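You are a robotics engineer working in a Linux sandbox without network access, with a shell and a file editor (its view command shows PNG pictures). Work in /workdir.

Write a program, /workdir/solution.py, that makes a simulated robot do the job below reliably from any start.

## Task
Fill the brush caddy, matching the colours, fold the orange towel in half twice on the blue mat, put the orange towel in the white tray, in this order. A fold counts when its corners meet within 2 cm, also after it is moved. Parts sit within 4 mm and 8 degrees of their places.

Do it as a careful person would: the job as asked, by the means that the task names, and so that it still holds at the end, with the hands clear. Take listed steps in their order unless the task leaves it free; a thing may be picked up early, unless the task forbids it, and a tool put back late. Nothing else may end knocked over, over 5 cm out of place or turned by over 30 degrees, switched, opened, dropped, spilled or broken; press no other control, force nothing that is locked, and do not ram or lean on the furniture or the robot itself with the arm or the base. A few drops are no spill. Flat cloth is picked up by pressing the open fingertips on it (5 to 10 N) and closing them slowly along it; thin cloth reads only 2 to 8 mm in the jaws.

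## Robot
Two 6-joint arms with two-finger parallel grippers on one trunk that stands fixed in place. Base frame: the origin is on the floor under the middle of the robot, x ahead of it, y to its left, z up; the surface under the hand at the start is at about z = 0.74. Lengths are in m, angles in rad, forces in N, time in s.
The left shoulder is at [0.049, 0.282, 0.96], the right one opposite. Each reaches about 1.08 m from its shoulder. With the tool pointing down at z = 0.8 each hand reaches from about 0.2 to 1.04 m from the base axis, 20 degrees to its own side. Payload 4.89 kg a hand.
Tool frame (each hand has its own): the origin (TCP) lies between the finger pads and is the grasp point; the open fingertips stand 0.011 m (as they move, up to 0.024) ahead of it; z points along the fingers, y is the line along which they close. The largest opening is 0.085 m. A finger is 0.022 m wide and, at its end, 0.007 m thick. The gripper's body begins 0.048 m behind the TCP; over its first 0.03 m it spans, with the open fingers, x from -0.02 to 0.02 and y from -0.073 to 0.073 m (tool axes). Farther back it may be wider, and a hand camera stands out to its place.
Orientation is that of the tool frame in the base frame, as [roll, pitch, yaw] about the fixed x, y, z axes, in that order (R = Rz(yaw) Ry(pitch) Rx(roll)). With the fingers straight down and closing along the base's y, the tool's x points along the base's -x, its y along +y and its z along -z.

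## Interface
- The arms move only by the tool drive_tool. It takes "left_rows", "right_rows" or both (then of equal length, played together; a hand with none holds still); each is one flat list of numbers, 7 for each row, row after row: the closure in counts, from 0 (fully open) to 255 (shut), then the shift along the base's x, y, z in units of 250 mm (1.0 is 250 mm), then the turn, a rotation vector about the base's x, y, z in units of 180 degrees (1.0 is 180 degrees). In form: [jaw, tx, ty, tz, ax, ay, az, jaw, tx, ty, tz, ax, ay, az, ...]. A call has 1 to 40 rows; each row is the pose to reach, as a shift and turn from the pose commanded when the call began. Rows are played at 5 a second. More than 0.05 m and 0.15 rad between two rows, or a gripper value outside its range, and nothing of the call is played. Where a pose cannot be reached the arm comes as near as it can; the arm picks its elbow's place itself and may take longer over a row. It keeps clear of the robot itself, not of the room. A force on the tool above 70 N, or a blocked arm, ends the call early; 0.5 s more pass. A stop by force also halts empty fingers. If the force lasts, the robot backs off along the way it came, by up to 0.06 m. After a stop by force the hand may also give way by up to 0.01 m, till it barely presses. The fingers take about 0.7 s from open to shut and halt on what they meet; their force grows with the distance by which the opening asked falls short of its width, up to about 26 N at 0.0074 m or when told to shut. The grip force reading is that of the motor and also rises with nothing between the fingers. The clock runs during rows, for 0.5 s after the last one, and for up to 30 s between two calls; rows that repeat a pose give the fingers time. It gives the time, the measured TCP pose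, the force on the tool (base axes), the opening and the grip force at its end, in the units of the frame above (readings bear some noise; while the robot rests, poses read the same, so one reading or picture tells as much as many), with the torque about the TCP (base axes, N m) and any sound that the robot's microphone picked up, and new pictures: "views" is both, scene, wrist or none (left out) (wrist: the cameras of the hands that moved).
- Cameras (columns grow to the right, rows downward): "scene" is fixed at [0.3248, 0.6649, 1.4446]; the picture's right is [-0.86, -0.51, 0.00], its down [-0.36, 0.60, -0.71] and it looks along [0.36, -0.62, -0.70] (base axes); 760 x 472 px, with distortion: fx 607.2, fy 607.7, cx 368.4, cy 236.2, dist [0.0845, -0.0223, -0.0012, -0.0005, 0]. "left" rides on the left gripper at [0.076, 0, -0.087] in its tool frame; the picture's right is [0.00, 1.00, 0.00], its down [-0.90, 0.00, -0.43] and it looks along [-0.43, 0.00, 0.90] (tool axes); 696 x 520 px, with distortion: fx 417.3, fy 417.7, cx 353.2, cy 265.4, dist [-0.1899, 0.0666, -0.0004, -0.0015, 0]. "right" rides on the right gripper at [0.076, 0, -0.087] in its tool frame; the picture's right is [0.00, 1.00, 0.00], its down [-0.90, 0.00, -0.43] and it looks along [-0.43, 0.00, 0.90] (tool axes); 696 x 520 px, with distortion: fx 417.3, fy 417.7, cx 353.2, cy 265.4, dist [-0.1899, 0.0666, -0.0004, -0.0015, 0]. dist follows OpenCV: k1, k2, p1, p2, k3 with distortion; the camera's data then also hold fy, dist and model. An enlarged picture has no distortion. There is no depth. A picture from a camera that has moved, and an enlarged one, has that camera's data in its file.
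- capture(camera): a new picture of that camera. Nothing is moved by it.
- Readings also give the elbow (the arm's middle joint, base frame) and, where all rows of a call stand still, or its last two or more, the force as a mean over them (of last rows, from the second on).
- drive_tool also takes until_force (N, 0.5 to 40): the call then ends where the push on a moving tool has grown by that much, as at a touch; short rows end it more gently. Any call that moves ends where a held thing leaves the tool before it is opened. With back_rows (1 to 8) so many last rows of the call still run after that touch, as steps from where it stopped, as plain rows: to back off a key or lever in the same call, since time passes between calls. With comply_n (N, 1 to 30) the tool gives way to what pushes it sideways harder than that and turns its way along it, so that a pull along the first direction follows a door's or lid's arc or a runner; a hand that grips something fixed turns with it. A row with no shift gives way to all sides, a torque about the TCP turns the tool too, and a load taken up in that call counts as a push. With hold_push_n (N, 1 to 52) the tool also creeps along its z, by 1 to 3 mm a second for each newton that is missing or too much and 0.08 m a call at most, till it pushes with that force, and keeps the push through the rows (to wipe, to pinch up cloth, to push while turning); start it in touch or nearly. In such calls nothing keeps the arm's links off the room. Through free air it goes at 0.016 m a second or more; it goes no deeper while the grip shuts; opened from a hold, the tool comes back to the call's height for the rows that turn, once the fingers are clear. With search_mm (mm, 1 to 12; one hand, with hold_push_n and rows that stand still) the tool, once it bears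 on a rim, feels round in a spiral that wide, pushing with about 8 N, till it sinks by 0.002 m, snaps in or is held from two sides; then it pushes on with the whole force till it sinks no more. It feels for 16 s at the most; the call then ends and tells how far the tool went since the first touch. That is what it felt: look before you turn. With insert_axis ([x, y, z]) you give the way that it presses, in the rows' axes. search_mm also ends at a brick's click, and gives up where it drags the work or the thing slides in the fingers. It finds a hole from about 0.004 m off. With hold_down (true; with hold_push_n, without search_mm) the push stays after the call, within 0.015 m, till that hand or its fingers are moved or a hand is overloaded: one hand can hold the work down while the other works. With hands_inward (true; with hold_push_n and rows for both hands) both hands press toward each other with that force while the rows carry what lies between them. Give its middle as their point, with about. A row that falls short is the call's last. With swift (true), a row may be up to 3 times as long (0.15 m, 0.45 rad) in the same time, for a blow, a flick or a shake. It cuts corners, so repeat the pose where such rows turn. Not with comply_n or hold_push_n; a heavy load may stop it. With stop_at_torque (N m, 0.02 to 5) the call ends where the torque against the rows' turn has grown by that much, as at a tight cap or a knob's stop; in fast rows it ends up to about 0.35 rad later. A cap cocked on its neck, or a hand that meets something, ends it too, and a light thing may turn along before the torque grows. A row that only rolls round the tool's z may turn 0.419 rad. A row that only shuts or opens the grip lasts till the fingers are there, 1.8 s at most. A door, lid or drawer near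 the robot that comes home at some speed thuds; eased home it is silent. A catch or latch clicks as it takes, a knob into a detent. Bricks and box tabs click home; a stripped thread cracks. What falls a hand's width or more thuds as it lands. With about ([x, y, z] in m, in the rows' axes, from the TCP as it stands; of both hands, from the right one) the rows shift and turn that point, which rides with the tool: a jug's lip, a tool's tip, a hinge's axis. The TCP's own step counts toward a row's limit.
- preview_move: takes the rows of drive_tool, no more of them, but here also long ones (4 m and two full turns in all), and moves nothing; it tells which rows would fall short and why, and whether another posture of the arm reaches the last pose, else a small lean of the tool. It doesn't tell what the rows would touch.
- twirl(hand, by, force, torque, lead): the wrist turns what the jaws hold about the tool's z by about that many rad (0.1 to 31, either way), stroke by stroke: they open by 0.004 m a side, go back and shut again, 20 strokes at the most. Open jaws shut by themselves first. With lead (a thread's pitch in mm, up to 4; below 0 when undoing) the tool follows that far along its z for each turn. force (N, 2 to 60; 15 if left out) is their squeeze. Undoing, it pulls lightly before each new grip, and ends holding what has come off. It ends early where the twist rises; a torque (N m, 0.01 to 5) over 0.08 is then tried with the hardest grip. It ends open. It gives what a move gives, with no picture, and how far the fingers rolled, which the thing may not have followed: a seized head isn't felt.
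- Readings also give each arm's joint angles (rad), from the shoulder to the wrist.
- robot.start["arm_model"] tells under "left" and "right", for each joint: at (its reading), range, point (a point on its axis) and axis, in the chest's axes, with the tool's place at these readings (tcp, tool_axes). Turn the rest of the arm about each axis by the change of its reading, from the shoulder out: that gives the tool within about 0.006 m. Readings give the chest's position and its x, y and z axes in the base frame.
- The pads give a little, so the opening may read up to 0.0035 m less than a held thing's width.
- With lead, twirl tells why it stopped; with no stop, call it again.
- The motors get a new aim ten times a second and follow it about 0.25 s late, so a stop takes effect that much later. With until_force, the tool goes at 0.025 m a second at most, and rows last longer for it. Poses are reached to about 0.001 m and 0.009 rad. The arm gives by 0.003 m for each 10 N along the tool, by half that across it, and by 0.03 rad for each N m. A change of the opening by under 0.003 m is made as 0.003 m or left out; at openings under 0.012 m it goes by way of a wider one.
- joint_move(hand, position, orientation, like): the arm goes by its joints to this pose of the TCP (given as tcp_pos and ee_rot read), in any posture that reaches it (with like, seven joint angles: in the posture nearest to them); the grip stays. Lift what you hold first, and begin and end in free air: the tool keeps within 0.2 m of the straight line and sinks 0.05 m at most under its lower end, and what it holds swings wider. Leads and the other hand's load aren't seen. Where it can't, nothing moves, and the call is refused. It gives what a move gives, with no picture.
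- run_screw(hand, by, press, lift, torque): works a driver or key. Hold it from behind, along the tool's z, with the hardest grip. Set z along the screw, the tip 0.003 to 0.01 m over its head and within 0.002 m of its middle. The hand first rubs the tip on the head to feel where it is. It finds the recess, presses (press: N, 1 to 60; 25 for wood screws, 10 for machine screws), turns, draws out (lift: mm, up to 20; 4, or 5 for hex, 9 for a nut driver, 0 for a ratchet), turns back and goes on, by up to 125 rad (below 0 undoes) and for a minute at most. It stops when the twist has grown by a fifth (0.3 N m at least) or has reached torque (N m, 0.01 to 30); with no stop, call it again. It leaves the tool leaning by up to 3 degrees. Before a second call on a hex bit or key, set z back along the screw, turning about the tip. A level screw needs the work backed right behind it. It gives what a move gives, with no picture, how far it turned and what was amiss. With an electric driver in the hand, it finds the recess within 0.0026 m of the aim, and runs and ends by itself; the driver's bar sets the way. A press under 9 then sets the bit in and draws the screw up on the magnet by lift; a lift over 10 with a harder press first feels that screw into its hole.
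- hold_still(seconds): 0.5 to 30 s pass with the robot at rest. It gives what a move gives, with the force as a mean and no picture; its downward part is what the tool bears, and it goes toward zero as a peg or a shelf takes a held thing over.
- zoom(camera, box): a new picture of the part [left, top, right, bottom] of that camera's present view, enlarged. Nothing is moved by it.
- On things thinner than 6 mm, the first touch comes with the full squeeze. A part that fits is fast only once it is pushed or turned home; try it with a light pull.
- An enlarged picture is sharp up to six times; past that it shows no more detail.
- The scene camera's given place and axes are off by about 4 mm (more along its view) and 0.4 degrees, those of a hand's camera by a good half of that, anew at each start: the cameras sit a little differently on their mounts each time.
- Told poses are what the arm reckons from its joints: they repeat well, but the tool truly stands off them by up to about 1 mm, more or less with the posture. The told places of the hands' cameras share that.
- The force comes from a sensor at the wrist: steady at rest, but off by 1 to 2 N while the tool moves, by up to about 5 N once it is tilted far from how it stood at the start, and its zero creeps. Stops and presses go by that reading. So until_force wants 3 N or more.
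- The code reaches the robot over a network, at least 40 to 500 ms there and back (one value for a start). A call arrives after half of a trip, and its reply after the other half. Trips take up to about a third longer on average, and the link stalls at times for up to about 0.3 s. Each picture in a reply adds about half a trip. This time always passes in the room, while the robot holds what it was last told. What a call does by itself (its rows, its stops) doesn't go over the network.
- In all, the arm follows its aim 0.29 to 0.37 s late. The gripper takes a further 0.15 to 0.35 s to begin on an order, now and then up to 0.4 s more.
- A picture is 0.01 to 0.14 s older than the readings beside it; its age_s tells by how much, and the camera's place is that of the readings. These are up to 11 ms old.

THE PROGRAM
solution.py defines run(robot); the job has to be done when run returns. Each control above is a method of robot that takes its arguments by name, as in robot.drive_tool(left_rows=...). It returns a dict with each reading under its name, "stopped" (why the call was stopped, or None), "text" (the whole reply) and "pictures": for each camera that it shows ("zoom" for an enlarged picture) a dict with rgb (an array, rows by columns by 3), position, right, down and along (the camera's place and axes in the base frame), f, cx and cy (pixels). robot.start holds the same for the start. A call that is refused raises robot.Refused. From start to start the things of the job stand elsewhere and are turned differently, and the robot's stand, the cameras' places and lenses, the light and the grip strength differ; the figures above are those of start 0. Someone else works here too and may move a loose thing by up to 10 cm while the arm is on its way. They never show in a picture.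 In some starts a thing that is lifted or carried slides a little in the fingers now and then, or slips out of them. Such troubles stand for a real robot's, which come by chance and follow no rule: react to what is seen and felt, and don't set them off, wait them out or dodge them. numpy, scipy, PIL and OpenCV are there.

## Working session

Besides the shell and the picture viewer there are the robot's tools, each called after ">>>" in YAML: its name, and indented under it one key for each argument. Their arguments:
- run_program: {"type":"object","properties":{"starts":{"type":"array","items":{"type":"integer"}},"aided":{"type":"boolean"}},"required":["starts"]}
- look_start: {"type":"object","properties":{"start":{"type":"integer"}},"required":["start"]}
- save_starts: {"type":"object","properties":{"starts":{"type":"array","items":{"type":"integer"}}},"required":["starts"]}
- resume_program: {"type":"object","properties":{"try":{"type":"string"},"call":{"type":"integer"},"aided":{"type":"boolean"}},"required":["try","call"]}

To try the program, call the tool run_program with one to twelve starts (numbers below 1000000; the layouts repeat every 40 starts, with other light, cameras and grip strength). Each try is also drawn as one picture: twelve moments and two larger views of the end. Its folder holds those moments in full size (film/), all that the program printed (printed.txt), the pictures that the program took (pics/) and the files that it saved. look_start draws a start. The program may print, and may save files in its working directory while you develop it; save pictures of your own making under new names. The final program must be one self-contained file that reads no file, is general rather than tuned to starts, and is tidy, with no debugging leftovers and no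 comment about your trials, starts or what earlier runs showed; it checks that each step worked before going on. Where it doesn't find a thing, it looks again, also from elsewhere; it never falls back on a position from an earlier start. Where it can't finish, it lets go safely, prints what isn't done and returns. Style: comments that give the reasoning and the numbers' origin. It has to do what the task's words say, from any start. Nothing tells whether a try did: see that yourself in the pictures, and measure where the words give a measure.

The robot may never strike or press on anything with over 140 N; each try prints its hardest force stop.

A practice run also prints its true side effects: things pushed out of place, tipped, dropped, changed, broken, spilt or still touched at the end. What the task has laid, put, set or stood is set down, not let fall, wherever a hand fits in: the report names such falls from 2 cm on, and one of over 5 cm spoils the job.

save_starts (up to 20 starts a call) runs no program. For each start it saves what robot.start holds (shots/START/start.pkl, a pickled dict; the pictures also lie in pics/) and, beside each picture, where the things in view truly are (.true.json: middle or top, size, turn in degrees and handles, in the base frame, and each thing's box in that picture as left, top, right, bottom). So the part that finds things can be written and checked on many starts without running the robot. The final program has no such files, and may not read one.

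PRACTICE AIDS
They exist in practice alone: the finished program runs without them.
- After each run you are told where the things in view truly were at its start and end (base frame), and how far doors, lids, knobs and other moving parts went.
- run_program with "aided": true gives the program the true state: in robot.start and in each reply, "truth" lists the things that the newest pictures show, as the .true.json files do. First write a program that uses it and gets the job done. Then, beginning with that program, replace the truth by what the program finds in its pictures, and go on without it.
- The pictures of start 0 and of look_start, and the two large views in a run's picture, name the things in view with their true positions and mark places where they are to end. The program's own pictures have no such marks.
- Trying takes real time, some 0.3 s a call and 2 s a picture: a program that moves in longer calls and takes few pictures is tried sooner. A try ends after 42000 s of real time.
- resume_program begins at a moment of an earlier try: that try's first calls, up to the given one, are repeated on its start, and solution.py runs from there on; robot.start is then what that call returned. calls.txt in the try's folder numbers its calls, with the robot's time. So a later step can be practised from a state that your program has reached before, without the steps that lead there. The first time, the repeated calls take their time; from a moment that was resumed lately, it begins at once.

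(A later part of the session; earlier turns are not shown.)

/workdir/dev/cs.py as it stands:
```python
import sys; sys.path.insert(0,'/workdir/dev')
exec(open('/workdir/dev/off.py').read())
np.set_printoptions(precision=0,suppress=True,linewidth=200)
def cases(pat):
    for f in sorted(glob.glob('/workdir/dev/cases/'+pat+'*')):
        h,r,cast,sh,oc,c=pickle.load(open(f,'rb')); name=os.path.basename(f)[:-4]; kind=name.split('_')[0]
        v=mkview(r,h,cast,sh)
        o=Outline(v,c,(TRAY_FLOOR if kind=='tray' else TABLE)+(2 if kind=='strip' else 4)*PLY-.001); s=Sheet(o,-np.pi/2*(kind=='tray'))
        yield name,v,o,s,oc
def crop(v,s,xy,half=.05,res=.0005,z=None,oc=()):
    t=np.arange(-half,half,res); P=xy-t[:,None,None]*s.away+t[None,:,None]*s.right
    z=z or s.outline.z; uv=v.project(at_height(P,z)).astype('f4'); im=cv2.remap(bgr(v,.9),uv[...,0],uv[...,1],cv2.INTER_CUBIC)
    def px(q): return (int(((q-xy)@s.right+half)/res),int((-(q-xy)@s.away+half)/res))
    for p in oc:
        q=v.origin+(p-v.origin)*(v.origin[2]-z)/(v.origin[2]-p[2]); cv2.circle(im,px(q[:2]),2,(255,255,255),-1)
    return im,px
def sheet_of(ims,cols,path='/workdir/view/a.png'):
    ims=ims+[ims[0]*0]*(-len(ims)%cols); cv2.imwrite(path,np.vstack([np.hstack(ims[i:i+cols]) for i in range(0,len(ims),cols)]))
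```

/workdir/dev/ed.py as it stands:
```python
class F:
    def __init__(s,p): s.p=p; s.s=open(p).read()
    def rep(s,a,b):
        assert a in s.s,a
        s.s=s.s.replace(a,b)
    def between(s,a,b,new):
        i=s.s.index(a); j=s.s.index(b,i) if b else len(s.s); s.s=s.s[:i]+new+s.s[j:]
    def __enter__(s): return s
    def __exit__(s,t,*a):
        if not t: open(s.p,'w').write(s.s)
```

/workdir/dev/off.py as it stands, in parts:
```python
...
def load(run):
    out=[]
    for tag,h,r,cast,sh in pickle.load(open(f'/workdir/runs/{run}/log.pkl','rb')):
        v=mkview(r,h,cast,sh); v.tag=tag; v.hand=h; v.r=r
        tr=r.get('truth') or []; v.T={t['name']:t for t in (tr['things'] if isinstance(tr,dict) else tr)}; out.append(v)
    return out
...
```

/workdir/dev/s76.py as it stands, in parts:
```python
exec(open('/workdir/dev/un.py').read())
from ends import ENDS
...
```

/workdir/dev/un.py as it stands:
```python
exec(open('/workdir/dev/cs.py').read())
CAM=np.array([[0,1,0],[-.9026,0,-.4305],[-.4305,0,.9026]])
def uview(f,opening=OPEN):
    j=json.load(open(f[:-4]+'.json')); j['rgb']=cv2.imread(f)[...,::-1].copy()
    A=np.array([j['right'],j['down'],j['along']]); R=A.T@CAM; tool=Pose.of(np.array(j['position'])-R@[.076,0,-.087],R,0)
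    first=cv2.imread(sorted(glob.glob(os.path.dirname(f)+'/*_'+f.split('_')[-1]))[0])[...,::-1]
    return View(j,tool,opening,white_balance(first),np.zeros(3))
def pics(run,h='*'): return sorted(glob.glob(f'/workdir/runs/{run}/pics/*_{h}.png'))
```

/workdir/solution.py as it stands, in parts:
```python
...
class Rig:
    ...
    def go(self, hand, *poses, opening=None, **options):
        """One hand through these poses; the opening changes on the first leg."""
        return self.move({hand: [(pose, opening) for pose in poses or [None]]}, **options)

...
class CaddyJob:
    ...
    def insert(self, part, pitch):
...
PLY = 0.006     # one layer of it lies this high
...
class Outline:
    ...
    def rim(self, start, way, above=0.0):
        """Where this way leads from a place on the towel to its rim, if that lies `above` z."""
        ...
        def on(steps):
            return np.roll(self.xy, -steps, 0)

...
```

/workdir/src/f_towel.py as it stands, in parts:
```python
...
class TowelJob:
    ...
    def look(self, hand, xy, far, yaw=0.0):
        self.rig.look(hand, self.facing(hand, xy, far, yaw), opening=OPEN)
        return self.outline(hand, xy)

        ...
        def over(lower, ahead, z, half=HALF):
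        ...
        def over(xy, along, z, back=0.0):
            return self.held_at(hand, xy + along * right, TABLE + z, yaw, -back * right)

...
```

```bash
cd /workdir && cat > dev/s78.py <<'E'
import pickle,glob,numpy as np
np.set_printoptions(precision=2,suppress=True,linewidth=200)
R=[]
for f in sorted(glob.glob('dev/pk/*.pkl')):
    d=pickle.load(open(f,'rb'))
    if 'len' not in d: continue
    t=1e3*(d['oc'][:,:2]-d['oc'][0,:2])@d['M']; s=d['strip']
    R.append([*t[1:,1],*t[1:,0],1e3*d['len'][0]-165,1e3*(d['len'][0]-d['len'][2]),1e3*s[0][2],1e3*s[1][2],1e3*np.linalg.norm(s[0][0]-s[1][0])-310,1e3*d['mat']['second']])
R=np.array(R); print(R.mean(0)); print(R.std(0))
def reg(n,y,cols):
    X=np.c_[np.ones(len(R)),R[:,cols]]; b=np.linalg.lstsq(X,y,rcond=None)[0]; print(n,cols,b,'sd %.2f -> %.2f'%(y.std(ddof=1),np.sqrt(((y-X@b)**2).sum()/(len(y)-len(b)))))
y=(R[:,1]+R[:,2]-R[:,0])/2
for c in ([6],[6,7],[6,9],[6,8],[6,10]): reg('lower-upper',y,c)
for c in ([9],[10],[11]): reg('c1',R[:,0],c)
for c in ([8],[9],[10],[11]): reg('c2-c3',R[:,1]-R[:,2],c)
for c in ([6],[7]): reg('away',(R[:,4]+R[:,5]-R[:,3])/2,c)
E
python dev/s78.py
```

```text
[14.05  8.28 -0.35  1.16 -2.24 -1.07 -0.25  1.1   1.77  8.8   1.46 13.91]
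[1.62 4.18 3.85 3.33 4.64 4.55 2.44 1.51 0.49 1.73 3.38 2.14]
lower-upper [6] [-2.83  0.88] sd 3.53 -> 2.82
lower-upper [6, 7] [-1.73  1.16 -0.94] sd 3.53 -> 2.57
lower-upper [6, 9] [-3.34  0.86  0.06] sd 3.53 -> 2.89
lower-upper [6, 8] [-2.65  0.88 -0.1 ] sd 3.53 -> 2.89
lower-upper [6, 10] [-2.92  0.9   0.06] sd 3.53 -> 2.89
c1 [9] [17.54 -0.4 ] sd 1.66 -> 1.54
c1 [10] [14.    0.04] sd 1.66 -> 1.70
c1 [11] [7.15 0.5 ] sd 1.66 -> 1.29
c2-c3 [8] [7.85 0.44] sd 2.54 -> 2.60
c2-c3 [9] [1.84 0.77] sd 2.54 -> 2.20
c2-c3 [10] [ 8.83 -0.14] sd 2.54 -> 2.56
c2-c3 [11] [15.07 -0.46] sd 2.54 -> 2.39
away [6] [-2.04  0.78] sd 3.59 -> 3.08
away [7] [-3.02  0.71] sd 3.59 -> 3.50
```

```bash
cd /workdir && cat >> dev/s78.py <<'E'
L=[]
for f in sorted(glob.glob('dev/pk/*.pkl')):
    d=pickle.load(open(f,'rb'))
    if 'len' in d: L.append(1e3*np.array(d['len']))
L=np.array(L); ideal=-46+(L[:,0]-166)+y
for k in range(3):
    b=np.polyfit(L[:,k]-164,ideal,1); print(k,b,(ideal-np.polyval(b,L[:,k]-164)).std(ddof=2))
E
python dev/s78.py | tail -3; cat > dev/s79.py <<'E'
exec(open('/workdir/dev/un.py').read())
ims=[]
for run in sys.argv[1:]:
    for f in pics(run,'right'):
        j=json.load(open(f[:-4]+'.json'))
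        if not(.34<j['position'][2]-.74<.37): continue
        im=cv2.imread(f); l=np.log(im+8.); m=np.uint8(l[...,2]-l[...,0]>.7); n,lab,st,_=cv2.connectedComponentsWithStats(m)
        x,y,w,hh,a=st[1+st[1:,4].argmax()]
        if w<1.5*hh: continue
        c=cv2.getRectSubPix(im,(440,260),(float(x+w/2),float(y+hh/2)))[::-1,::-1].copy(); cv2.putText(c,run[-3:]+' '+os.path.basename(f),(2,12),0,.45,(255,255,255)); ims.append(c)
sheet_of(ims,3)
E
python dev/s79.py 089_start306 091_start336 089_start311 091_start333
```

```text
0 [  1.88 -51.72] 2.8211316859491564
1 [  2.07 -50.89] 2.6103140406236878
2 [  2.03 -49.6 ] 3.1489421146989365
```

View /workdir/view/a.png

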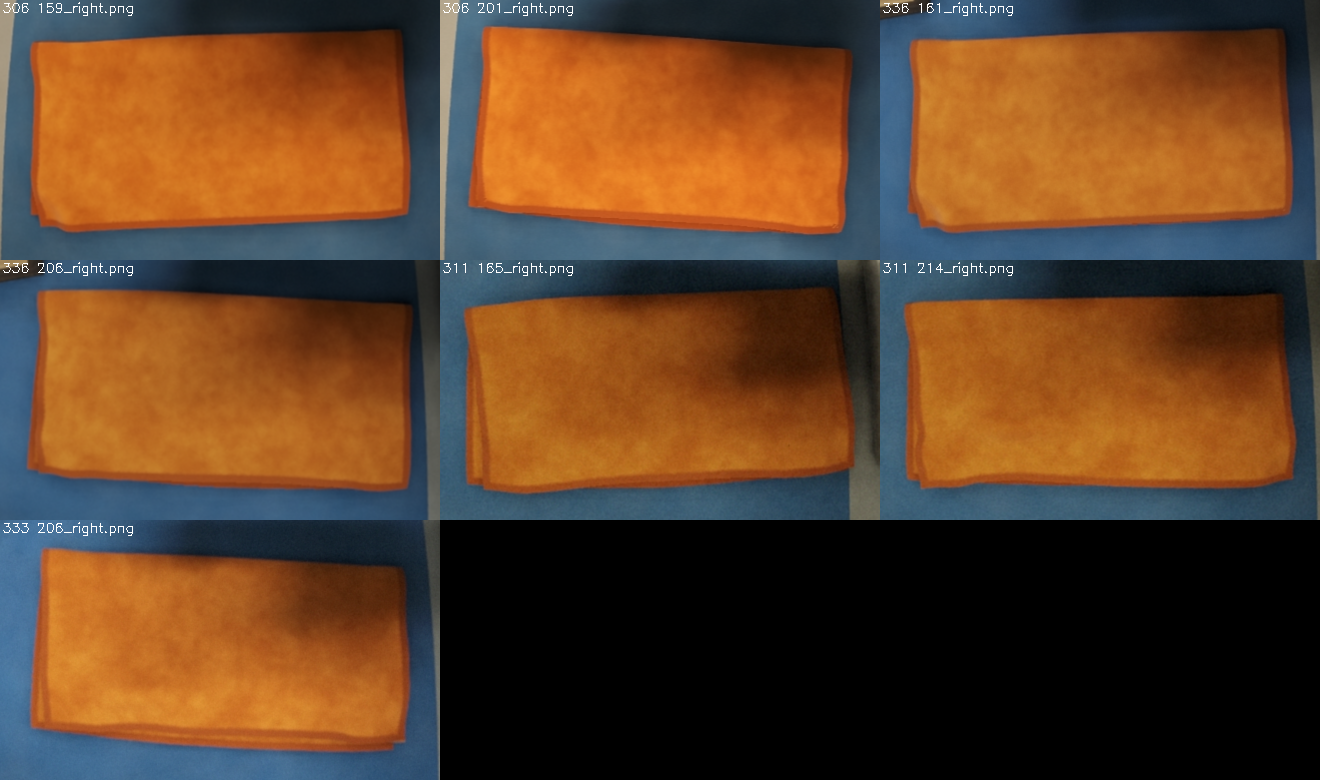

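```bash
cd /workdir && cp solution.py final_091.py && python - <<'E'
import sys; sys.path.insert(0,'dev')
from ed import F
with F('src/f_towel.py') as f:
    f.between('''        # measures from the lower end to the crease''','''        rig.go(hand, over(end, along, 0.04, back)''','''        # measures from the lower end to the crease, which moves half as far as the hand draws on.
        # At a usual 164 mm the ends meet if the hand lets go 51 mm before the lower one.
        inside, beside = end - 0.1 * right, end - 0.13 * right - 0.04 * away
        seen = self.look("left", beside, 0.36, np.pi / 2)
        length = (seen.rim(beside, right) - seen.rim(inside, -right, PLY)) @ right
        along = -0.051 + 2 * np.clip(length - 0.164, -0.007, 0.007)
''')
    f.between('''        third = rim[np.argmax(rim @ (1.3''','''    def give_up_folds''','''        third, side_end = (rim[np.argmax(rim @ (slant * sheet.right - sheet.away))]
                           for slant in (1.3, 0.4))
        # The lowest one stays hidden. The inner ply's two ends stand out by 13 mm in all, and
        # carrying adds 7 mm at the lower one. Nor can it lie beyond where the near side ends.
        lowest = min(third - (max(0.013 - second, 0.002) + 0.007 * self.carried) * sheet.right,
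                     side_end - 0.002 * sheet.right, key=lambda xy: xy @ sheet.right)
        return [top, top + second * sheet.right, third, lowest]

''')
E
cat src/*.py > solution.py && awk 'length>100{print FILENAME": "FNR}' solution.py; diff final_091.py solution.py
```

```text
1514c1514,1515
<         third = rim[np.argmax(rim @ (1.3 * sheet.right - sheet.away))]
---
>         third, side_end = (rim[np.argmax(rim @ (slant * sheet.right - sheet.away))]
>                            for slant in (1.3, 0.4))
1516,1517c1517,1519
<         # carrying adds 7 mm at the lower one.
<         lowest = third - (max(0.013 - second, 0.002) + 0.007 * self.carried) * sheet.right
---
>         # carrying adds 7 mm at the lower one. Nor can it lie beyond where the near side ends.
>         lowest = min(third - (max(0.013 - second, 0.002) + 0.007 * self.carried) * sheet.right,
>                      side_end - 0.002 * sheet.right, key=lambda xy: xy @ sheet.right)
2029,2034c2031,2036
<         # measures from the lower end to the crease: the more that is, the more is left to draw.
<         # At a usual 166 mm the ends meet if the hand lets go 46 mm before the lower one.
<         inside = end - 0.04 * away - 0.1 * right
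<         seen = self.look("left", inside - 0.03 * right, 0.36, np.pi / 2)
<         length = (seen.rim(inside, right) - seen.rim(inside, -right, PLY)) @ right
<         along = -0.046 + np.clip(length - 0.166, -0.012, 0.012)
---
>         # measures from the lower end to the crease, which moves half as far as the hand draws on.
>         # At a usual 164 mm the ends meet if the hand lets go 51 mm before the lower one.
>         inside, beside = end - 0.1 * right, end - 0.13 * right - 0.04 * away
>         seen = self.look("left", beside, 0.36, np.pi / 2)
>         length = (seen.rim(beside, right) - seen.rim(inside, -right, PLY)) @ right
>         along = -0.051 + 2 * np.clip(length - 0.164, -0.007, 0.007)
```

>>> run_program:
  starts: [347,348,349,350,352,353,354,355,356,357,368,383]

```text
start 347: the program ran to its end; ended at 377 s after 163 calls; force stops 0; side effects: none; picture: runs/092_start347/film.png
truly, at the start (base frame, m): brush caddy middle [0.788, 0.175, 0.758], turned -81.0 degrees; red dauber brush middle [0.518, 0.186, 0.784], turned 3.0 degrees; green dauber brush middle [0.68, 0.262, 0.784], turned 120.0 degrees; yellow dauber brush middle [0.639, 0.142, 0.784], turned 82.0 degrees; black dauber brush middle [0.524, 0.246, 0.784], turned 18.0 degrees; teal bottle middle [0.589, 0.381, 0.79], turned 163.0 degrees; purple bottle middle [0.558, 0.302, 0.79], turned 10.0 degrees; orange towel middle [0.705, -0.137, 0.761], its own corners [[0.627, -0.061, 0.743], [0.642, -0.177, 0.743], [0.73, -0.264, 0.743], [0.66, -0.088, 0.791]], 27% lying open; blue mat top [0.645, -0.08, 0.74], turned 90.0 degrees; tray top [0.605, -0.43, 0.744], turned -90.0 degrees; white tray middle [0.605, -0.43, 0.755], turned -90.0 degrees
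truly, at the end (base frame, m): brush caddy middle [0.788, 0.175, 0.758], turned -81.0 degrees; red dauber brush middle [0.752, 0.227, 0.792], turned 48.0 degrees; green dauber brush middle [0.761, 0.171, 0.792], turned 81.0 degrees; yellow dauber brush middle [0.769, 0.115, 0.792], turned 50.0 degrees; black dauber brush middle [0.815, 0.179, 0.792], turned -2.0 degrees; teal bottle middle [0.807, 0.236, 0.798], turned 115.0 degrees; purple bottle middle [0.824, 0.125, 0.798], turned -13.0 degrees; orange towel middle [0.599, -0.423, 0.755], its own corners [[0.538, -0.352, 0.771], [0.522, -0.351, 0.757], [0.526, -0.343, 0.75], [0.535, -0.346, 0.747]], 27% lying open; blue mat top [0.645, -0.08, 0.74], turned 90.0 degrees; tray top [0.605, -0.43, 0.744], turned -90.0 degrees; white tray middle [0.605, -0.43, 0.755], turned -90.0 degrees
Done: the caddy is filled and the folded towel lies in the tray.

start 348: the program ran to its end; ended at 379 s after 162 calls; force stops 0; side effects: none; picture: runs/092_start348/film.png
truly, at the start (base frame, m): brush caddy middle [0.68, 0.165, 0.758], turned -95.0 degrees; red dauber brush middle [0.361, 0.114, 0.784], turned 22.0 degrees; green dauber brush middle [0.552, 0.354, 0.784], turned -9.0 degrees; yellow dauber brush middle [0.499, 0.399, 0.784], turned -10.0 degrees; black dauber brush middle [0.467, 0.164, 0.784], turned 9.0 degrees; teal bottle middle [0.431, 0.309, 0.79], turned -165.0 degrees; purple bottle middle [0.39, 0.175, 0.79], turned -165.0 degrees; orange towel middle [0.65, -0.145, 0.76], its own corners [[0.561, -0.08, 0.743], [0.589, -0.195, 0.743], [0.708, -0.277, 0.743], [0.604, -0.085, 0.784]], 30% lying open; blue mat top [0.595, -0.08, 0.74], turned 90.0 degrees; tray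 top [0.555, -0.43, 0.744], turned -90.0 degrees; white tray middle [0.555, -0.43, 0.755], turned -90.0 degrees
truly, at the end (base frame, m): brush caddy middle [0.678, 0.165, 0.758], turned -95.0 degrees; red dauber brush middle [0.655, 0.224, 0.792], turned 71.0 degrees; green dauber brush middle [0.649, 0.167, 0.792], turned -71.0 degrees; yellow dauber brush middle [0.645, 0.111, 0.792], turned -76.0 degrees; black dauber brush middle [0.706, 0.162, 0.792], turned 31.0 degrees; teal bottle middle [0.711, 0.218, 0.798], turned 156.0 degrees; purple bottle middle [0.701, 0.106, 0.798], turned -178.0 degrees; orange towel middle [0.55, -0.42, 0.755], its own corners [[0.483, -0.351, 0.768], [0.469, -0.349, 0.765], [0.473, -0.347, 0.747], [0.487, -0.347, 0.747]], 26% lying open; blue mat top [0.595, -0.08, 0.74], turned 90.0 degrees; tray top [0.555, -0.43, 0.744], turned -90.0 degrees; white tray middle [0.555, -0.43, 0.755], turned -90.0 degrees
Done: the caddy is filled and the folded towel lies in the tray.

start 349: the program ran to its end; ended at 668 s after 248 calls; force stops 0; side effects: none; picture: runs/092_start349/film.png
truly, at the start (base frame, m): brush caddy middle [0.793, 0.156, 0.758], turned -21.0 degrees; red dauber brush middle [0.491, 0.279, 0.784], turned -47.0 degrees; green dauber brush middle [0.579, 0.419, 0.784], turned 142.0 degrees; yellow dauber brush middle [0.586, 0.331, 0.784], turned -24.0 degrees; black dauber brush middle [0.571, 0.2, 0.784], turned 93.0 degrees; teal bottle middle [0.481, 0.14, 0.79], turned -67.0 degrees; purple bottle middle [0.636, 0.14, 0.79], turned -48.0 degrees; orange towel middle [0.763, -0.134, 0.759], its own corners [[0.705, -0.039, 0.743], [0.682, -0.153, 0.743], [0.763, -0.282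, 0.743], [0.756, -0.046, 0.77]], 30% lying open; blue mat top [0.645, -0.13, 0.74], turned 90.0 degrees; tray top [0.605, -0.48, 0.744], turned -90.0 degrees; white tray middle [0.605, -0.48, 0.755], turned -90.0 degrees
truly, at the end (base frame, m): brush caddy middle [0.793, 0.156, 0.758], turned -21.0 degrees; red dauber brush middle [0.73, 0.15, 0.792], turned -51.0 degrees; green dauber brush middle [0.782, 0.13, 0.792], turned 119.0 degrees; yellow dauber brush middle [0.835, 0.109, 0.792], turned -36.0 degrees; black dauber brush middle [0.803, 0.182, 0.792], turned 179.0 degrees; teal bottle middle [0.751, 0.203, 0.798], turned -10.0 degrees; purple bottle middle [0.856, 0.161, 0.798], turned 1.0 degrees; orange towel middle [0.6, -0.474, 0.756], its own corners [[0.536, -0.403, 0.769], [0.524, -0.407, 0.757], [0.52, -0.404, 0.75], [0.528, -0.402, 0.747]], 26% lying open; blue mat top [0.645, -0.13, 0.74], turned 90.0 degrees; tray top [0.605, -0.48, 0.744], turned -90.0 degrees; white tray middle [0.605, -0.48, 0.755], turned -90.0 degrees
the first fold's edges don't meet; opening the towel again
Done: the caddy is filled and the folded towel lies in the tray.

start 350: the program ran to its end; ended at 1056 s after 414 calls; force stops 0; side effects: none; picture: runs/092_start350/film.png
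truly, at the start (base frame, m): brush caddy middle [0.838, 0.228, 0.758], turned 68.0 degrees; red dauber brush middle [0.453, 0.415, 0.784], turned 126.0 degrees; green dauber brush middle [0.535, 0.162, 0.784], turned -108.0 degrees; yellow dauber brush middle [0.478, 0.348, 0.784], turned -126.0 degrees; black dauber brush middle [0.425, 0.019, 0.784], turned -157.0 degrees; teal bottle middle [0.651, 0.218, 0.79], turned -153.0 degrees; purple bottle middle [0.498, 0.246, 0.79], turned -119.0 degrees; orange towel middle [0.755, -0.126, 0.759], its own corners [[0.71, -0.023, 0.743], [0.676, -0.141, 0.743], [0.732, -0.272, 0.743], [0.771, -0.036, 0.767]], 29% lying open; blue mat top [0.645, -0.08, 0.74], turned 90.0 degrees; tray top [0.605, -0.43, 0.744], turned -90.0 degrees; white tray middle [0.605, -0.43, 0.755], turned -90.0 degrees
truly, at the end (base frame, m): brush caddy middle [0.838, 0.228, 0.758], turned 68.0 degrees; red dauber brush middle [0.843, 0.166, 0.792], turned 137.0 degrees; green dauber brush middle [0.864, 0.217, 0.792], turned -37.0 degrees; yellow dauber brush middle [0.885, 0.269, 0.792], turned -76.0 degrees; black dauber brush middle [0.812, 0.239, 0.792], turned -129.0 degrees; teal bottle middle [0.792, 0.185, 0.798], turned -113.0 degrees; purple bottle middle [0.833, 0.291, 0.798], turned -164.0 degrees; orange towel middle [0.597, -0.42, 0.755], its own corners [[0.529, -0.354, 0.767], [0.516, -0.351, 0.755], [0.519, -0.347, 0.748], [0.53, -0.346, 0.747]], 26% lying open; blue mat top [0.645, -0.08, 0.74], turned 90.0 degrees; tray top [0.605, -0.43, 0.744], turned -90.0 degrees; white tray middle [0.605, -0.43, 0.755], turned -90.0 degrees
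a corner of the towel is not where it should be; looking again
the corners lie 0.019 m apart; opening the towel again
a corner of the towel is not where it should be; looking again
Done: the caddy is filled and the folded towel lies in the tray.

start 352: the program ran to its end; ended at 620 s after 261 calls; force stops 0; side effects: none; picture: runs/092_start352/film.png
truly, at the start (base frame, m): brush caddy middle [0.847, 0.176, 0.758], turned -106.0 degrees; red dauber brush middle [0.509, 0.248, 0.784], turned -21.0 degrees; green dauber brush middle [0.659, 0.211, 0.784], turned -113.0 degrees; yellow dauber brush middle [0.725, 0.262, 0.784], turned 139.0 degrees; black dauber brush middle [0.597, 0.121, 0.784], turned 162.0 degrees; teal bottle middle [0.526, 0.118, 0.79], turned -129.0 degrees; purple bottle middle [0.725, 0.178, 0.79], turned -159.0 degrees; orange towel middle [0.812, -0.149, 0.76], its own corners [[0.741, -0.061, 0.743], [0.737, -0.175, 0.743], [0.846, -0.292, 0.743], [0.776, -0.116, 0.793]], 30% lying open; blue mat top [0.695, -0.13, 0.74], turned 90.0 degrees; tray top [0.655, -0.48, 0.744], turned -90.0 degrees; white tray middle [0.655, -0.48, 0.755], turned -90.0 degrees
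truly, at the end (base frame, m): brush caddy middle [0.847, 0.174, 0.758], turned -106.0 degrees; red dauber brush middle [0.836, 0.235, 0.792], turned -13.0 degrees; green dauber brush middle [0.819, 0.181, 0.792], turned -174.0 degrees; yellow dauber brush middle [0.803, 0.127, 0.792], turned 92.0 degrees; black dauber brush middle [0.874, 0.165, 0.792], turned 173.0 degrees; teal bottle middle [0.889, 0.218, 0.798], turned -156.0 degrees; purple bottle middle [0.857, 0.112, 0.798], turned 160.0 degrees; orange towel middle [0.651, -0.469, 0.755], its own corners [[0.58, -0.403, 0.768], [0.569, -0.401, 0.766], [0.571, -0.396, 0.747], [0.586, -0.393, 0.747]], 26% lying open; blue mat top [0.695, -0.13, 0.74], turned 90.0 degrees; tray top [0.655, -0.48, 0.744], turned -90.0 degrees; white tray middle [0.655, -0.48, 0.755], turned -90.0 degrees
a corner of the towel is tucked under; opening the towel again
the hands would meet; looking again
Done: the caddy is filled and the folded towel lies in the tray.

start 353: the program ran to its end; ended at 403 s after 161 calls; force stops 0; side effects: none; picture: runs/092_start353/film.png
truly, at the start (base frame, m): brush caddy middle [0.667, 0.16, 0.758], turned -121.0 degrees; red dauber brush middle [0.435, 0.276, 0.784], turned 52.0 degrees; green dauber brush middle [0.402, 0.207, 0.784], turned -22.0 degrees; yellow dauber brush middle [0.608, 0.329, 0.784], turned -91.0 degrees; black dauber brush middle [0.473, 0.153, 0.784], turned -60.0 degrees; teal bottle middle [0.499, 0.325, 0.79], turned 29.0 degrees; purple bottle middle [0.374, 0.102, 0.79], turned -178.0 degrees; orange towel middle [0.629, -0.136, 0.759], its own corners [[0.596, -0.029, 0.743], [0.548, -0.133, 0.743], [0.582, -0.273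, 0.743], [0.651, -0.048, 0.764]], 30% lying open; blue mat top [0.595, -0.08, 0.74], turned 90.0 degrees; tray top [0.555, -0.43, 0.744], turned -90.0 degrees; white tray middle [0.555, -0.43, 0.755], turned -90.0 degrees
truly, at the end (base frame, m): brush caddy middle [0.667, 0.161, 0.758], turned -121.0 degrees; red dauber brush middle [0.671, 0.224, 0.792], turned 15.0 degrees; green dauber brush middle [0.643, 0.174, 0.792], turned 44.0 degrees; yellow dauber brush middle [0.614, 0.126, 0.792], turned -46.0 degrees; black dauber brush middle [0.691, 0.147, 0.792], turned -50.0 degrees; teal bottle middle [0.719, 0.194, 0.798], turned 57.0 degrees; purple bottle middle [0.663, 0.099, 0.798], turned 154.0 degrees; orange towel middle [0.549, -0.42, 0.755], its own corners [[0.484, -0.35, 0.769], [0.47, -0.349, 0.767], [0.471, -0.345, 0.75], [0.481, -0.35, 0.747]], 26% lying open; blue mat top [0.595, -0.08, 0.74], turned 90.0 degrees; tray top [0.555, -0.43, 0.744], turned -90.0 degrees; white tray middle [0.555, -0.43, 0.755], turned -90.0 degrees
Done: the caddy is filled and the folded towel lies in the tray.

start 354: the program ran to its end; ended at 595 s after 237 calls; force stops 0; side effects: none; picture: runs/092_start354/film.png
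truly, at the start (base frame, m): brush caddy middle [0.836, 0.166, 0.758], turned -65.0 degrees; red dauber brush middle [0.54, 0.169, 0.784], turned -156.0 degrees; green dauber brush middle [0.661, 0.372, 0.784], turned -151.0 degrees; yellow dauber brush middle [0.482, 0.334, 0.784], turned 145.0 degrees; black dauber brush middle [0.474, 0.172, 0.784], turned -127.0 degrees; teal bottle middle [0.775, 0.337, 0.79], turned -43.0 degrees; purple bottle middle [0.555, 0.31, 0.79], turned 68.0 degrees; orange towel middle [0.666, -0.1, 0.76], its own corners [[0.613, -0.008, 0.743], [0.589, -0.121, 0.743], [0.65, -0.232, 0.743], [0.651, -0.028, 0.776]], 28% lying open; blue mat top [0.645, -0.08, 0.74], turned 90.0 degrees; tray top [0.605, -0.43, 0.744], turned -90.0 degrees; white tray middle [0.605, -0.43, 0.755], turned -90.0 degrees
truly, at the end (base frame, m): brush caddy middle [0.836, 0.166, 0.758], turned -65.0 degrees; red dauber brush middle [0.787, 0.205, 0.792], turned -145.0 degrees; yellow dauber brush middle [0.833, 0.103, 0.792], turned 118.0 degrees; teal bottle middle [0.838, 0.229, 0.798], turned -56.0 degrees; orange towel middle [0.599, -0.426, 0.756], its own corners [[0.538, -0.35, 0.77], [0.522, -0.352, 0.757], [0.522, -0.354, 0.751], [0.529, -0.356, 0.747]], 26% lying open; blue mat top [0.645, -0.08, 0.74], turned 90.0 degrees; tray top [0.605, -0.43, 0.744], turned -90.0 degrees; white tray middle [0.605, -0.43, 0.755], turned -90.0 degrees
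a corner of the towel is tucked under; opening the towel again
a corner of the towel is tucked under; opening the towel again
Done: the caddy is filled and the folded towel lies in the tray.

start 355: the program ran to its end; ended at 719 s after 323 calls; force stops 0; side effects: none; picture: runs/092_start355/film.png
truly, at the start (base frame, m): brush caddy middle [0.88, 0.23, 0.758], turned -71.0 degrees; red dauber brush middle [0.452, 0.242, 0.784], turned 150.0 degrees; green dauber brush middle [0.613, 0.203, 0.784], turned -80.0 degrees; yellow dauber brush middle [0.569, 0.303, 0.784], turned 137.0 degrees; black dauber brush middle [0.699, 0.098, 0.784], turned 131.0 degrees; teal bottle middle [0.565, 0.132, 0.79], turned -51.0 degrees; purple bottle middle [0.463, 0.385, 0.79], turned 33.0 degrees; orange towel middle [0.711, -0.16, 0.76], its own corners [[0.642, -0.082, 0.743], [0.646, -0.2, 0.743], [0.732, -0.292, 0.744], [0.682, -0.074, 0.77]], 28% lying open; blue mat top [0.645, -0.13, 0.74], turned 90.0 degrees; tray top [0.605, -0.48, 0.744], turned -90.0 degrees; white tray middle [0.605, -0.48, 0.755], turned -90.0 degrees
truly, at the end (base frame, m): brush caddy middle [0.88, 0.23, 0.758], turned -71.0 degrees; red dauber brush middle [0.834, 0.274, 0.792], turned 164.0 degrees; green dauber brush middle [0.853, 0.22, 0.792], turned -107.0 degrees; yellow dauber brush middle [0.872, 0.168, 0.792], turned 104.0 degrees; black dauber brush middle [0.906, 0.239, 0.792], turned 174.0 degrees; teal bottle middle [0.888, 0.294, 0.798], turned -48.0 degrees; purple bottle middle [0.924, 0.187, 0.798], turned 11.0 degrees; orange towel middle [0.595, -0.474, 0.756], its own corners [[0.521, -0.403, 0.763], [0.524, -0.391, 0.75],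 [0.535, -0.395, 0.747], [0.537, -0.392, 0.77]], 27% lying open; blue mat top [0.645, -0.13, 0.74], turned 90.0 degrees; tray top [0.605, -0.48, 0.744], turned -90.0 degrees; white tray middle [0.605, -0.48, 0.755], turned -90.0 degrees
the corners lie 0.019 m apart; opening the towel again
Done: the caddy is filled and the folded towel lies in the tray.

start 356: the program ran to its end; ended at 889 s after 375 calls; force stops 0; side effects: none; picture: runs/092_start356/film.png
truly, at the start (base frame, m): brush caddy middle [0.825, 0.189, 0.758], turned 117.0 degrees; red dauber brush middle [0.617, 0.272, 0.784], turned -101.0 degrees; green dauber brush middle [0.539, 0.283, 0.784], turned -99.0 degrees; yellow dauber brush middle [0.546, 0.405, 0.784], turned -101.0 degrees; black dauber brush middle [0.519, 0.228, 0.784], turned -148.0 degrees; teal bottle middle [0.682, 0.143, 0.79], turned -7.0 degrees; purple bottle middle [0.672, 0.247, 0.79], turned -116.0 degrees; orange towel middle [0.774, -0.043, 0.76], its own corners [[0.698, 0.041, 0.743], [0.698, -0.077, 0.743], [0.798, -0.179, 0.744], [0.739, 0.001, 0.787]], 31% lying open; blue mat top [0.695, -0.08, 0.74], turned 90.0 degrees; tray top [0.655, -0.43, 0.744], turned -90.0 degrees; white tray middle [0.655, -0.43, 0.755], turned -90.0 degrees
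truly, at the end (base frame, m): brush caddy middle [0.83, 0.192, 0.758], turned 115.0 degrees; red dauber brush middle [0.879, 0.153, 0.792], turned -108.0 degrees; green dauber brush middle [0.856, 0.204, 0.792], turned 180.0 degrees; yellow dauber brush middle [0.831, 0.255, 0.792], turned -143.0 degrees; black dauber brush middle [0.805, 0.18, 0.792], turned -98.0 degrees; teal bottle middle [0.827, 0.129, 0.798], turned -1.0 degrees; purple bottle middle [0.78, 0.231, 0.798], turned -119.0 degrees; orange towel middle [0.649, -0.422, 0.756], its own corners [[0.57, -0.348, 0.749], [0.57, -0.354, 0.771], [0.585, -0.352, 0.769], [0.578, -0.353, 0.747]], 27% lying open; blue mat top [0.695, -0.08, 0.74], turned 90.0 degrees; tray top [0.655, -0.43, 0.744], turned -90.0 degrees; white tray middle [0.655, -0.43, 0.755], turned -90.0 degrees
a corner of the towel is tucked under; opening the towel again
the corners lie 0.022 m apart; opening the towel again
a corner of the towel is not where it should be; looking again
Done: the caddy is filled and the folded towel lies in the tray.

start 357: the program ran to its end; ended at 692 s after 291 calls; force stops 0; side effects: none; picture: runs/092_start357/film.png
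truly, at the start (base frame, m): brush caddy middle [0.859, 0.193, 0.758], turned 138.0 degrees; red dauber brush middle [0.597, 0.152, 0.784], turned 34.0 degrees; green dauber brush middle [0.621, 0.349, 0.784], turned 77.0 degrees; yellow dauber brush middle [0.501, 0.254, 0.784], turned 27.0 degrees; black dauber brush middle [0.662, 0.273, 0.784], turned 96.0 degrees; teal bottle middle [0.511, 0.344, 0.79], turned -99.0 degrees; purple bottle middle [0.564, 0.214, 0.79], turned -155.0 degrees; orange towel middle [0.791, -0.119, 0.759], its own corners [[0.717, -0.042, 0.743], [0.723, -0.161, 0.743], [0.815, -0.263, 0.743], [0.759, -0.03, 0.775]], 30% lying open; blue mat top [0.695, -0.08, 0.74], turned 90.0 degrees; tray top [0.655, -0.43, 0.744], turned -90.0 degrees; white tray middle [0.655, -0.43, 0.755], turned -90.0 degrees
truly, at the end (base frame, m): brush caddy middle [0.856, 0.194, 0.758], turned 137.0 degrees; red dauber brush middle [0.916, 0.177, 0.792], turned 45.0 degrees; green dauber brush middle [0.876, 0.214, 0.792], turned 64.0 degrees; yellow dauber brush middle [0.835, 0.252, 0.792], turned 24.0 degrees; black dauber brush middle [0.838, 0.173, 0.792], turned 149.0 degrees; teal bottle middle [0.878, 0.135, 0.798], turned -87.0 degrees; purple bottle middle [0.796, 0.211, 0.798], turned -132.0 degrees; orange towel middle [0.651, -0.424, 0.756], its own corners [[0.574, -0.351, 0.757], [0.576, -0.345, 0.749], [0.589, -0.346, 0.747], [0.586, -0.348, 0.765]], 27% lying open; blue mat top [0.695, -0.08, 0.74], turned 90.0 degrees; tray top [0.655, -0.43, 0.744], turned -90.0 degrees; white tray middle [0.655, -0.43, 0.755], turned -90.0 degrees
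stopped in row 1 (left hand): the held thing left the tool; the commanded pose is now the measured one; looking again
a corner of the towel is tucked under; opening the towel again
Done: the caddy is filled and the folded towel lies in the tray.

start 368: the program ran to its end; ended at 429 s after 181 calls; force stops 0; side effects: none; picture: runs/092_start368/film.png
truly, at the start (base frame, m): brush caddy middle [0.842, 0.165, 0.758], turned 9.0 degrees; red dauber brush middle [0.558, 0.125, 0.784], turned 178.0 degrees; green dauber brush middle [0.533, 0.173, 0.784], turned -22.0 degrees; yellow dauber brush middle [0.435, 0.175, 0.784], turned 3.0 degrees; black dauber brush middle [0.642, 0.204, 0.784], turned -133.0 degrees; teal bottle middle [0.661, 0.115, 0.79], turned 172.0 degrees; purple bottle middle [0.533, 0.289, 0.79], turned 45.0 degrees; orange towel middle [0.668, -0.2, 0.76], its own corners [[0.6, -0.117, 0.743], [0.599, -0.235, 0.743], [0.679, -0.332, 0.743], [0.644, -0.115, 0.772]], 28% lying open; blue mat top [0.645, -0.13, 0.74], turned 90.0 degrees; tray top [0.605, -0.48, 0.744], turned -90.0 degrees; white tray middle [0.605, -0.48, 0.755], turned -90.0 degrees
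truly, at the end (base frame, m): brush caddy middle [0.842, 0.166, 0.758], turned 9.0 degrees; red dauber brush middle [0.791, 0.129, 0.792], turned -167.0 degrees; green dauber brush middle [0.846, 0.138, 0.792], turned -6.0 degrees; yellow dauber brush middle [0.903, 0.146, 0.792], turned 18.0 degrees; black dauber brush middle [0.838, 0.194, 0.792], turned 169.0 degrees; teal bottle middle [0.781, 0.185, 0.798], turned 163.0 degrees; purple bottle middle [0.892, 0.203, 0.798], turned 24.0 degrees; orange towel middle [0.595, -0.48, 0.756], its own corners [[0.543, -0.395, 0.771], [0.525, -0.402, 0.757], [0.526, -0.399, 0.751], [0.529, -0.402, 0.747]], 26% lying open; blue mat top [0.645, -0.13, 0.74], turned 90.0 degrees; tray top [0.605, -0.48, 0.744], turned -90.0 degrees; white tray middle [0.605, -0.48, 0.755], turned -90.0 degrees
stopped in row 5 (left hand): the held thing left the tool; the commanded pose is now the measured one; looking again
Done: the caddy is filled and the folded towel lies in the tray.

start 383: the program ran to its end; ended at 435 s after 168 calls; force stops 0; side effects: none; picture: runs/092_start383/film.png
truly, at the start (base frame, m): brush caddy middle [0.843, 0.156, 0.758], turned -149.0 degrees; red dauber brush middle [0.673, 0.292, 0.784], turned 51.0 degrees; green dauber brush middle [0.466, 0.189, 0.784], turned -49.0 degrees; yellow dauber brush middle [0.655, 0.202, 0.784], turned -147.0 degrees; black dauber brush middle [0.604, 0.357, 0.784], turned 17.0 degrees; teal bottle middle [0.558, 0.208, 0.79], turned 77.0 degrees; purple bottle middle [0.532, 0.309, 0.79], turned -102.0 degrees; orange towel middle [0.715, -0.013, 0.759], its own corners [[0.623, 0.046, 0.743], [0.656, -0.068, 0.743], [0.792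, -0.143, 0.743], [0.663, 0.063, 0.773]], 29% lying open; blue mat top [0.695, -0.08, 0.74], turned 90.0 degrees; tray top [0.655, -0.43, 0.744], turned -90.0 degrees; white tray middle [0.655, -0.43, 0.755], turned -90.0 degrees
truly, at the end (base frame, m): brush caddy middle [0.843, 0.156, 0.758], turned -149.0 degrees; red dauber brush middle [0.876, 0.209, 0.792], turned 48.0 degrees; green dauber brush middle [0.828, 0.181, 0.792], turned -14.0 degrees; yellow dauber brush middle [0.779, 0.152, 0.792], turned -120.0 degrees; black dauber brush middle [0.857, 0.133, 0.792], turned -29.0 degrees; teal bottle middle [0.904, 0.161, 0.798], turned 83.0 degrees; purple bottle middle [0.807, 0.104, 0.798], turned -106.0 degrees; orange towel middle [0.652, -0.42, 0.755], its own corners [[0.584, -0.351, 0.769], [0.57, -0.353, 0.755], [0.573, -0.352, 0.749], [0.582, -0.352, 0.747]], 26% lying open; blue mat top [0.695, -0.08, 0.74], turned 90.0 degrees; tray top [0.655, -0.43, 0.744], turned -90.0 degrees; white tray middle [0.655, -0.43, 0.755], turned -90.0 degrees
Done: the caddy is filled and the folded towel lies in the tray.
```

```bash
cd /workdir && cmp solution.py runs/092_start347/solution.py && echo same && wc solution.py && ls runs | tail -14 && ls runs/092_start354 runs/092_start354/film
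```

```text
same
  2119  13273 108005 solution.py
091_start343
091_start345
092_start347
092_start348
092_start349
092_start350
092_start352
092_start353
092_start354
092_start355
092_start356
092_start357
092_start368
092_start383
runs/092_start354:
calls.txt
film
film.png
pics
printed.txt
solution.py

runs/092_start354/film:
00_0s.png
01_32s.png
02_60s.png
03_91s.png
04_118s.png
05_151s.png
06_190s.png
07_243s.png
08_305s.png
09_406s.png
10_504s.png
11_595s.png
```

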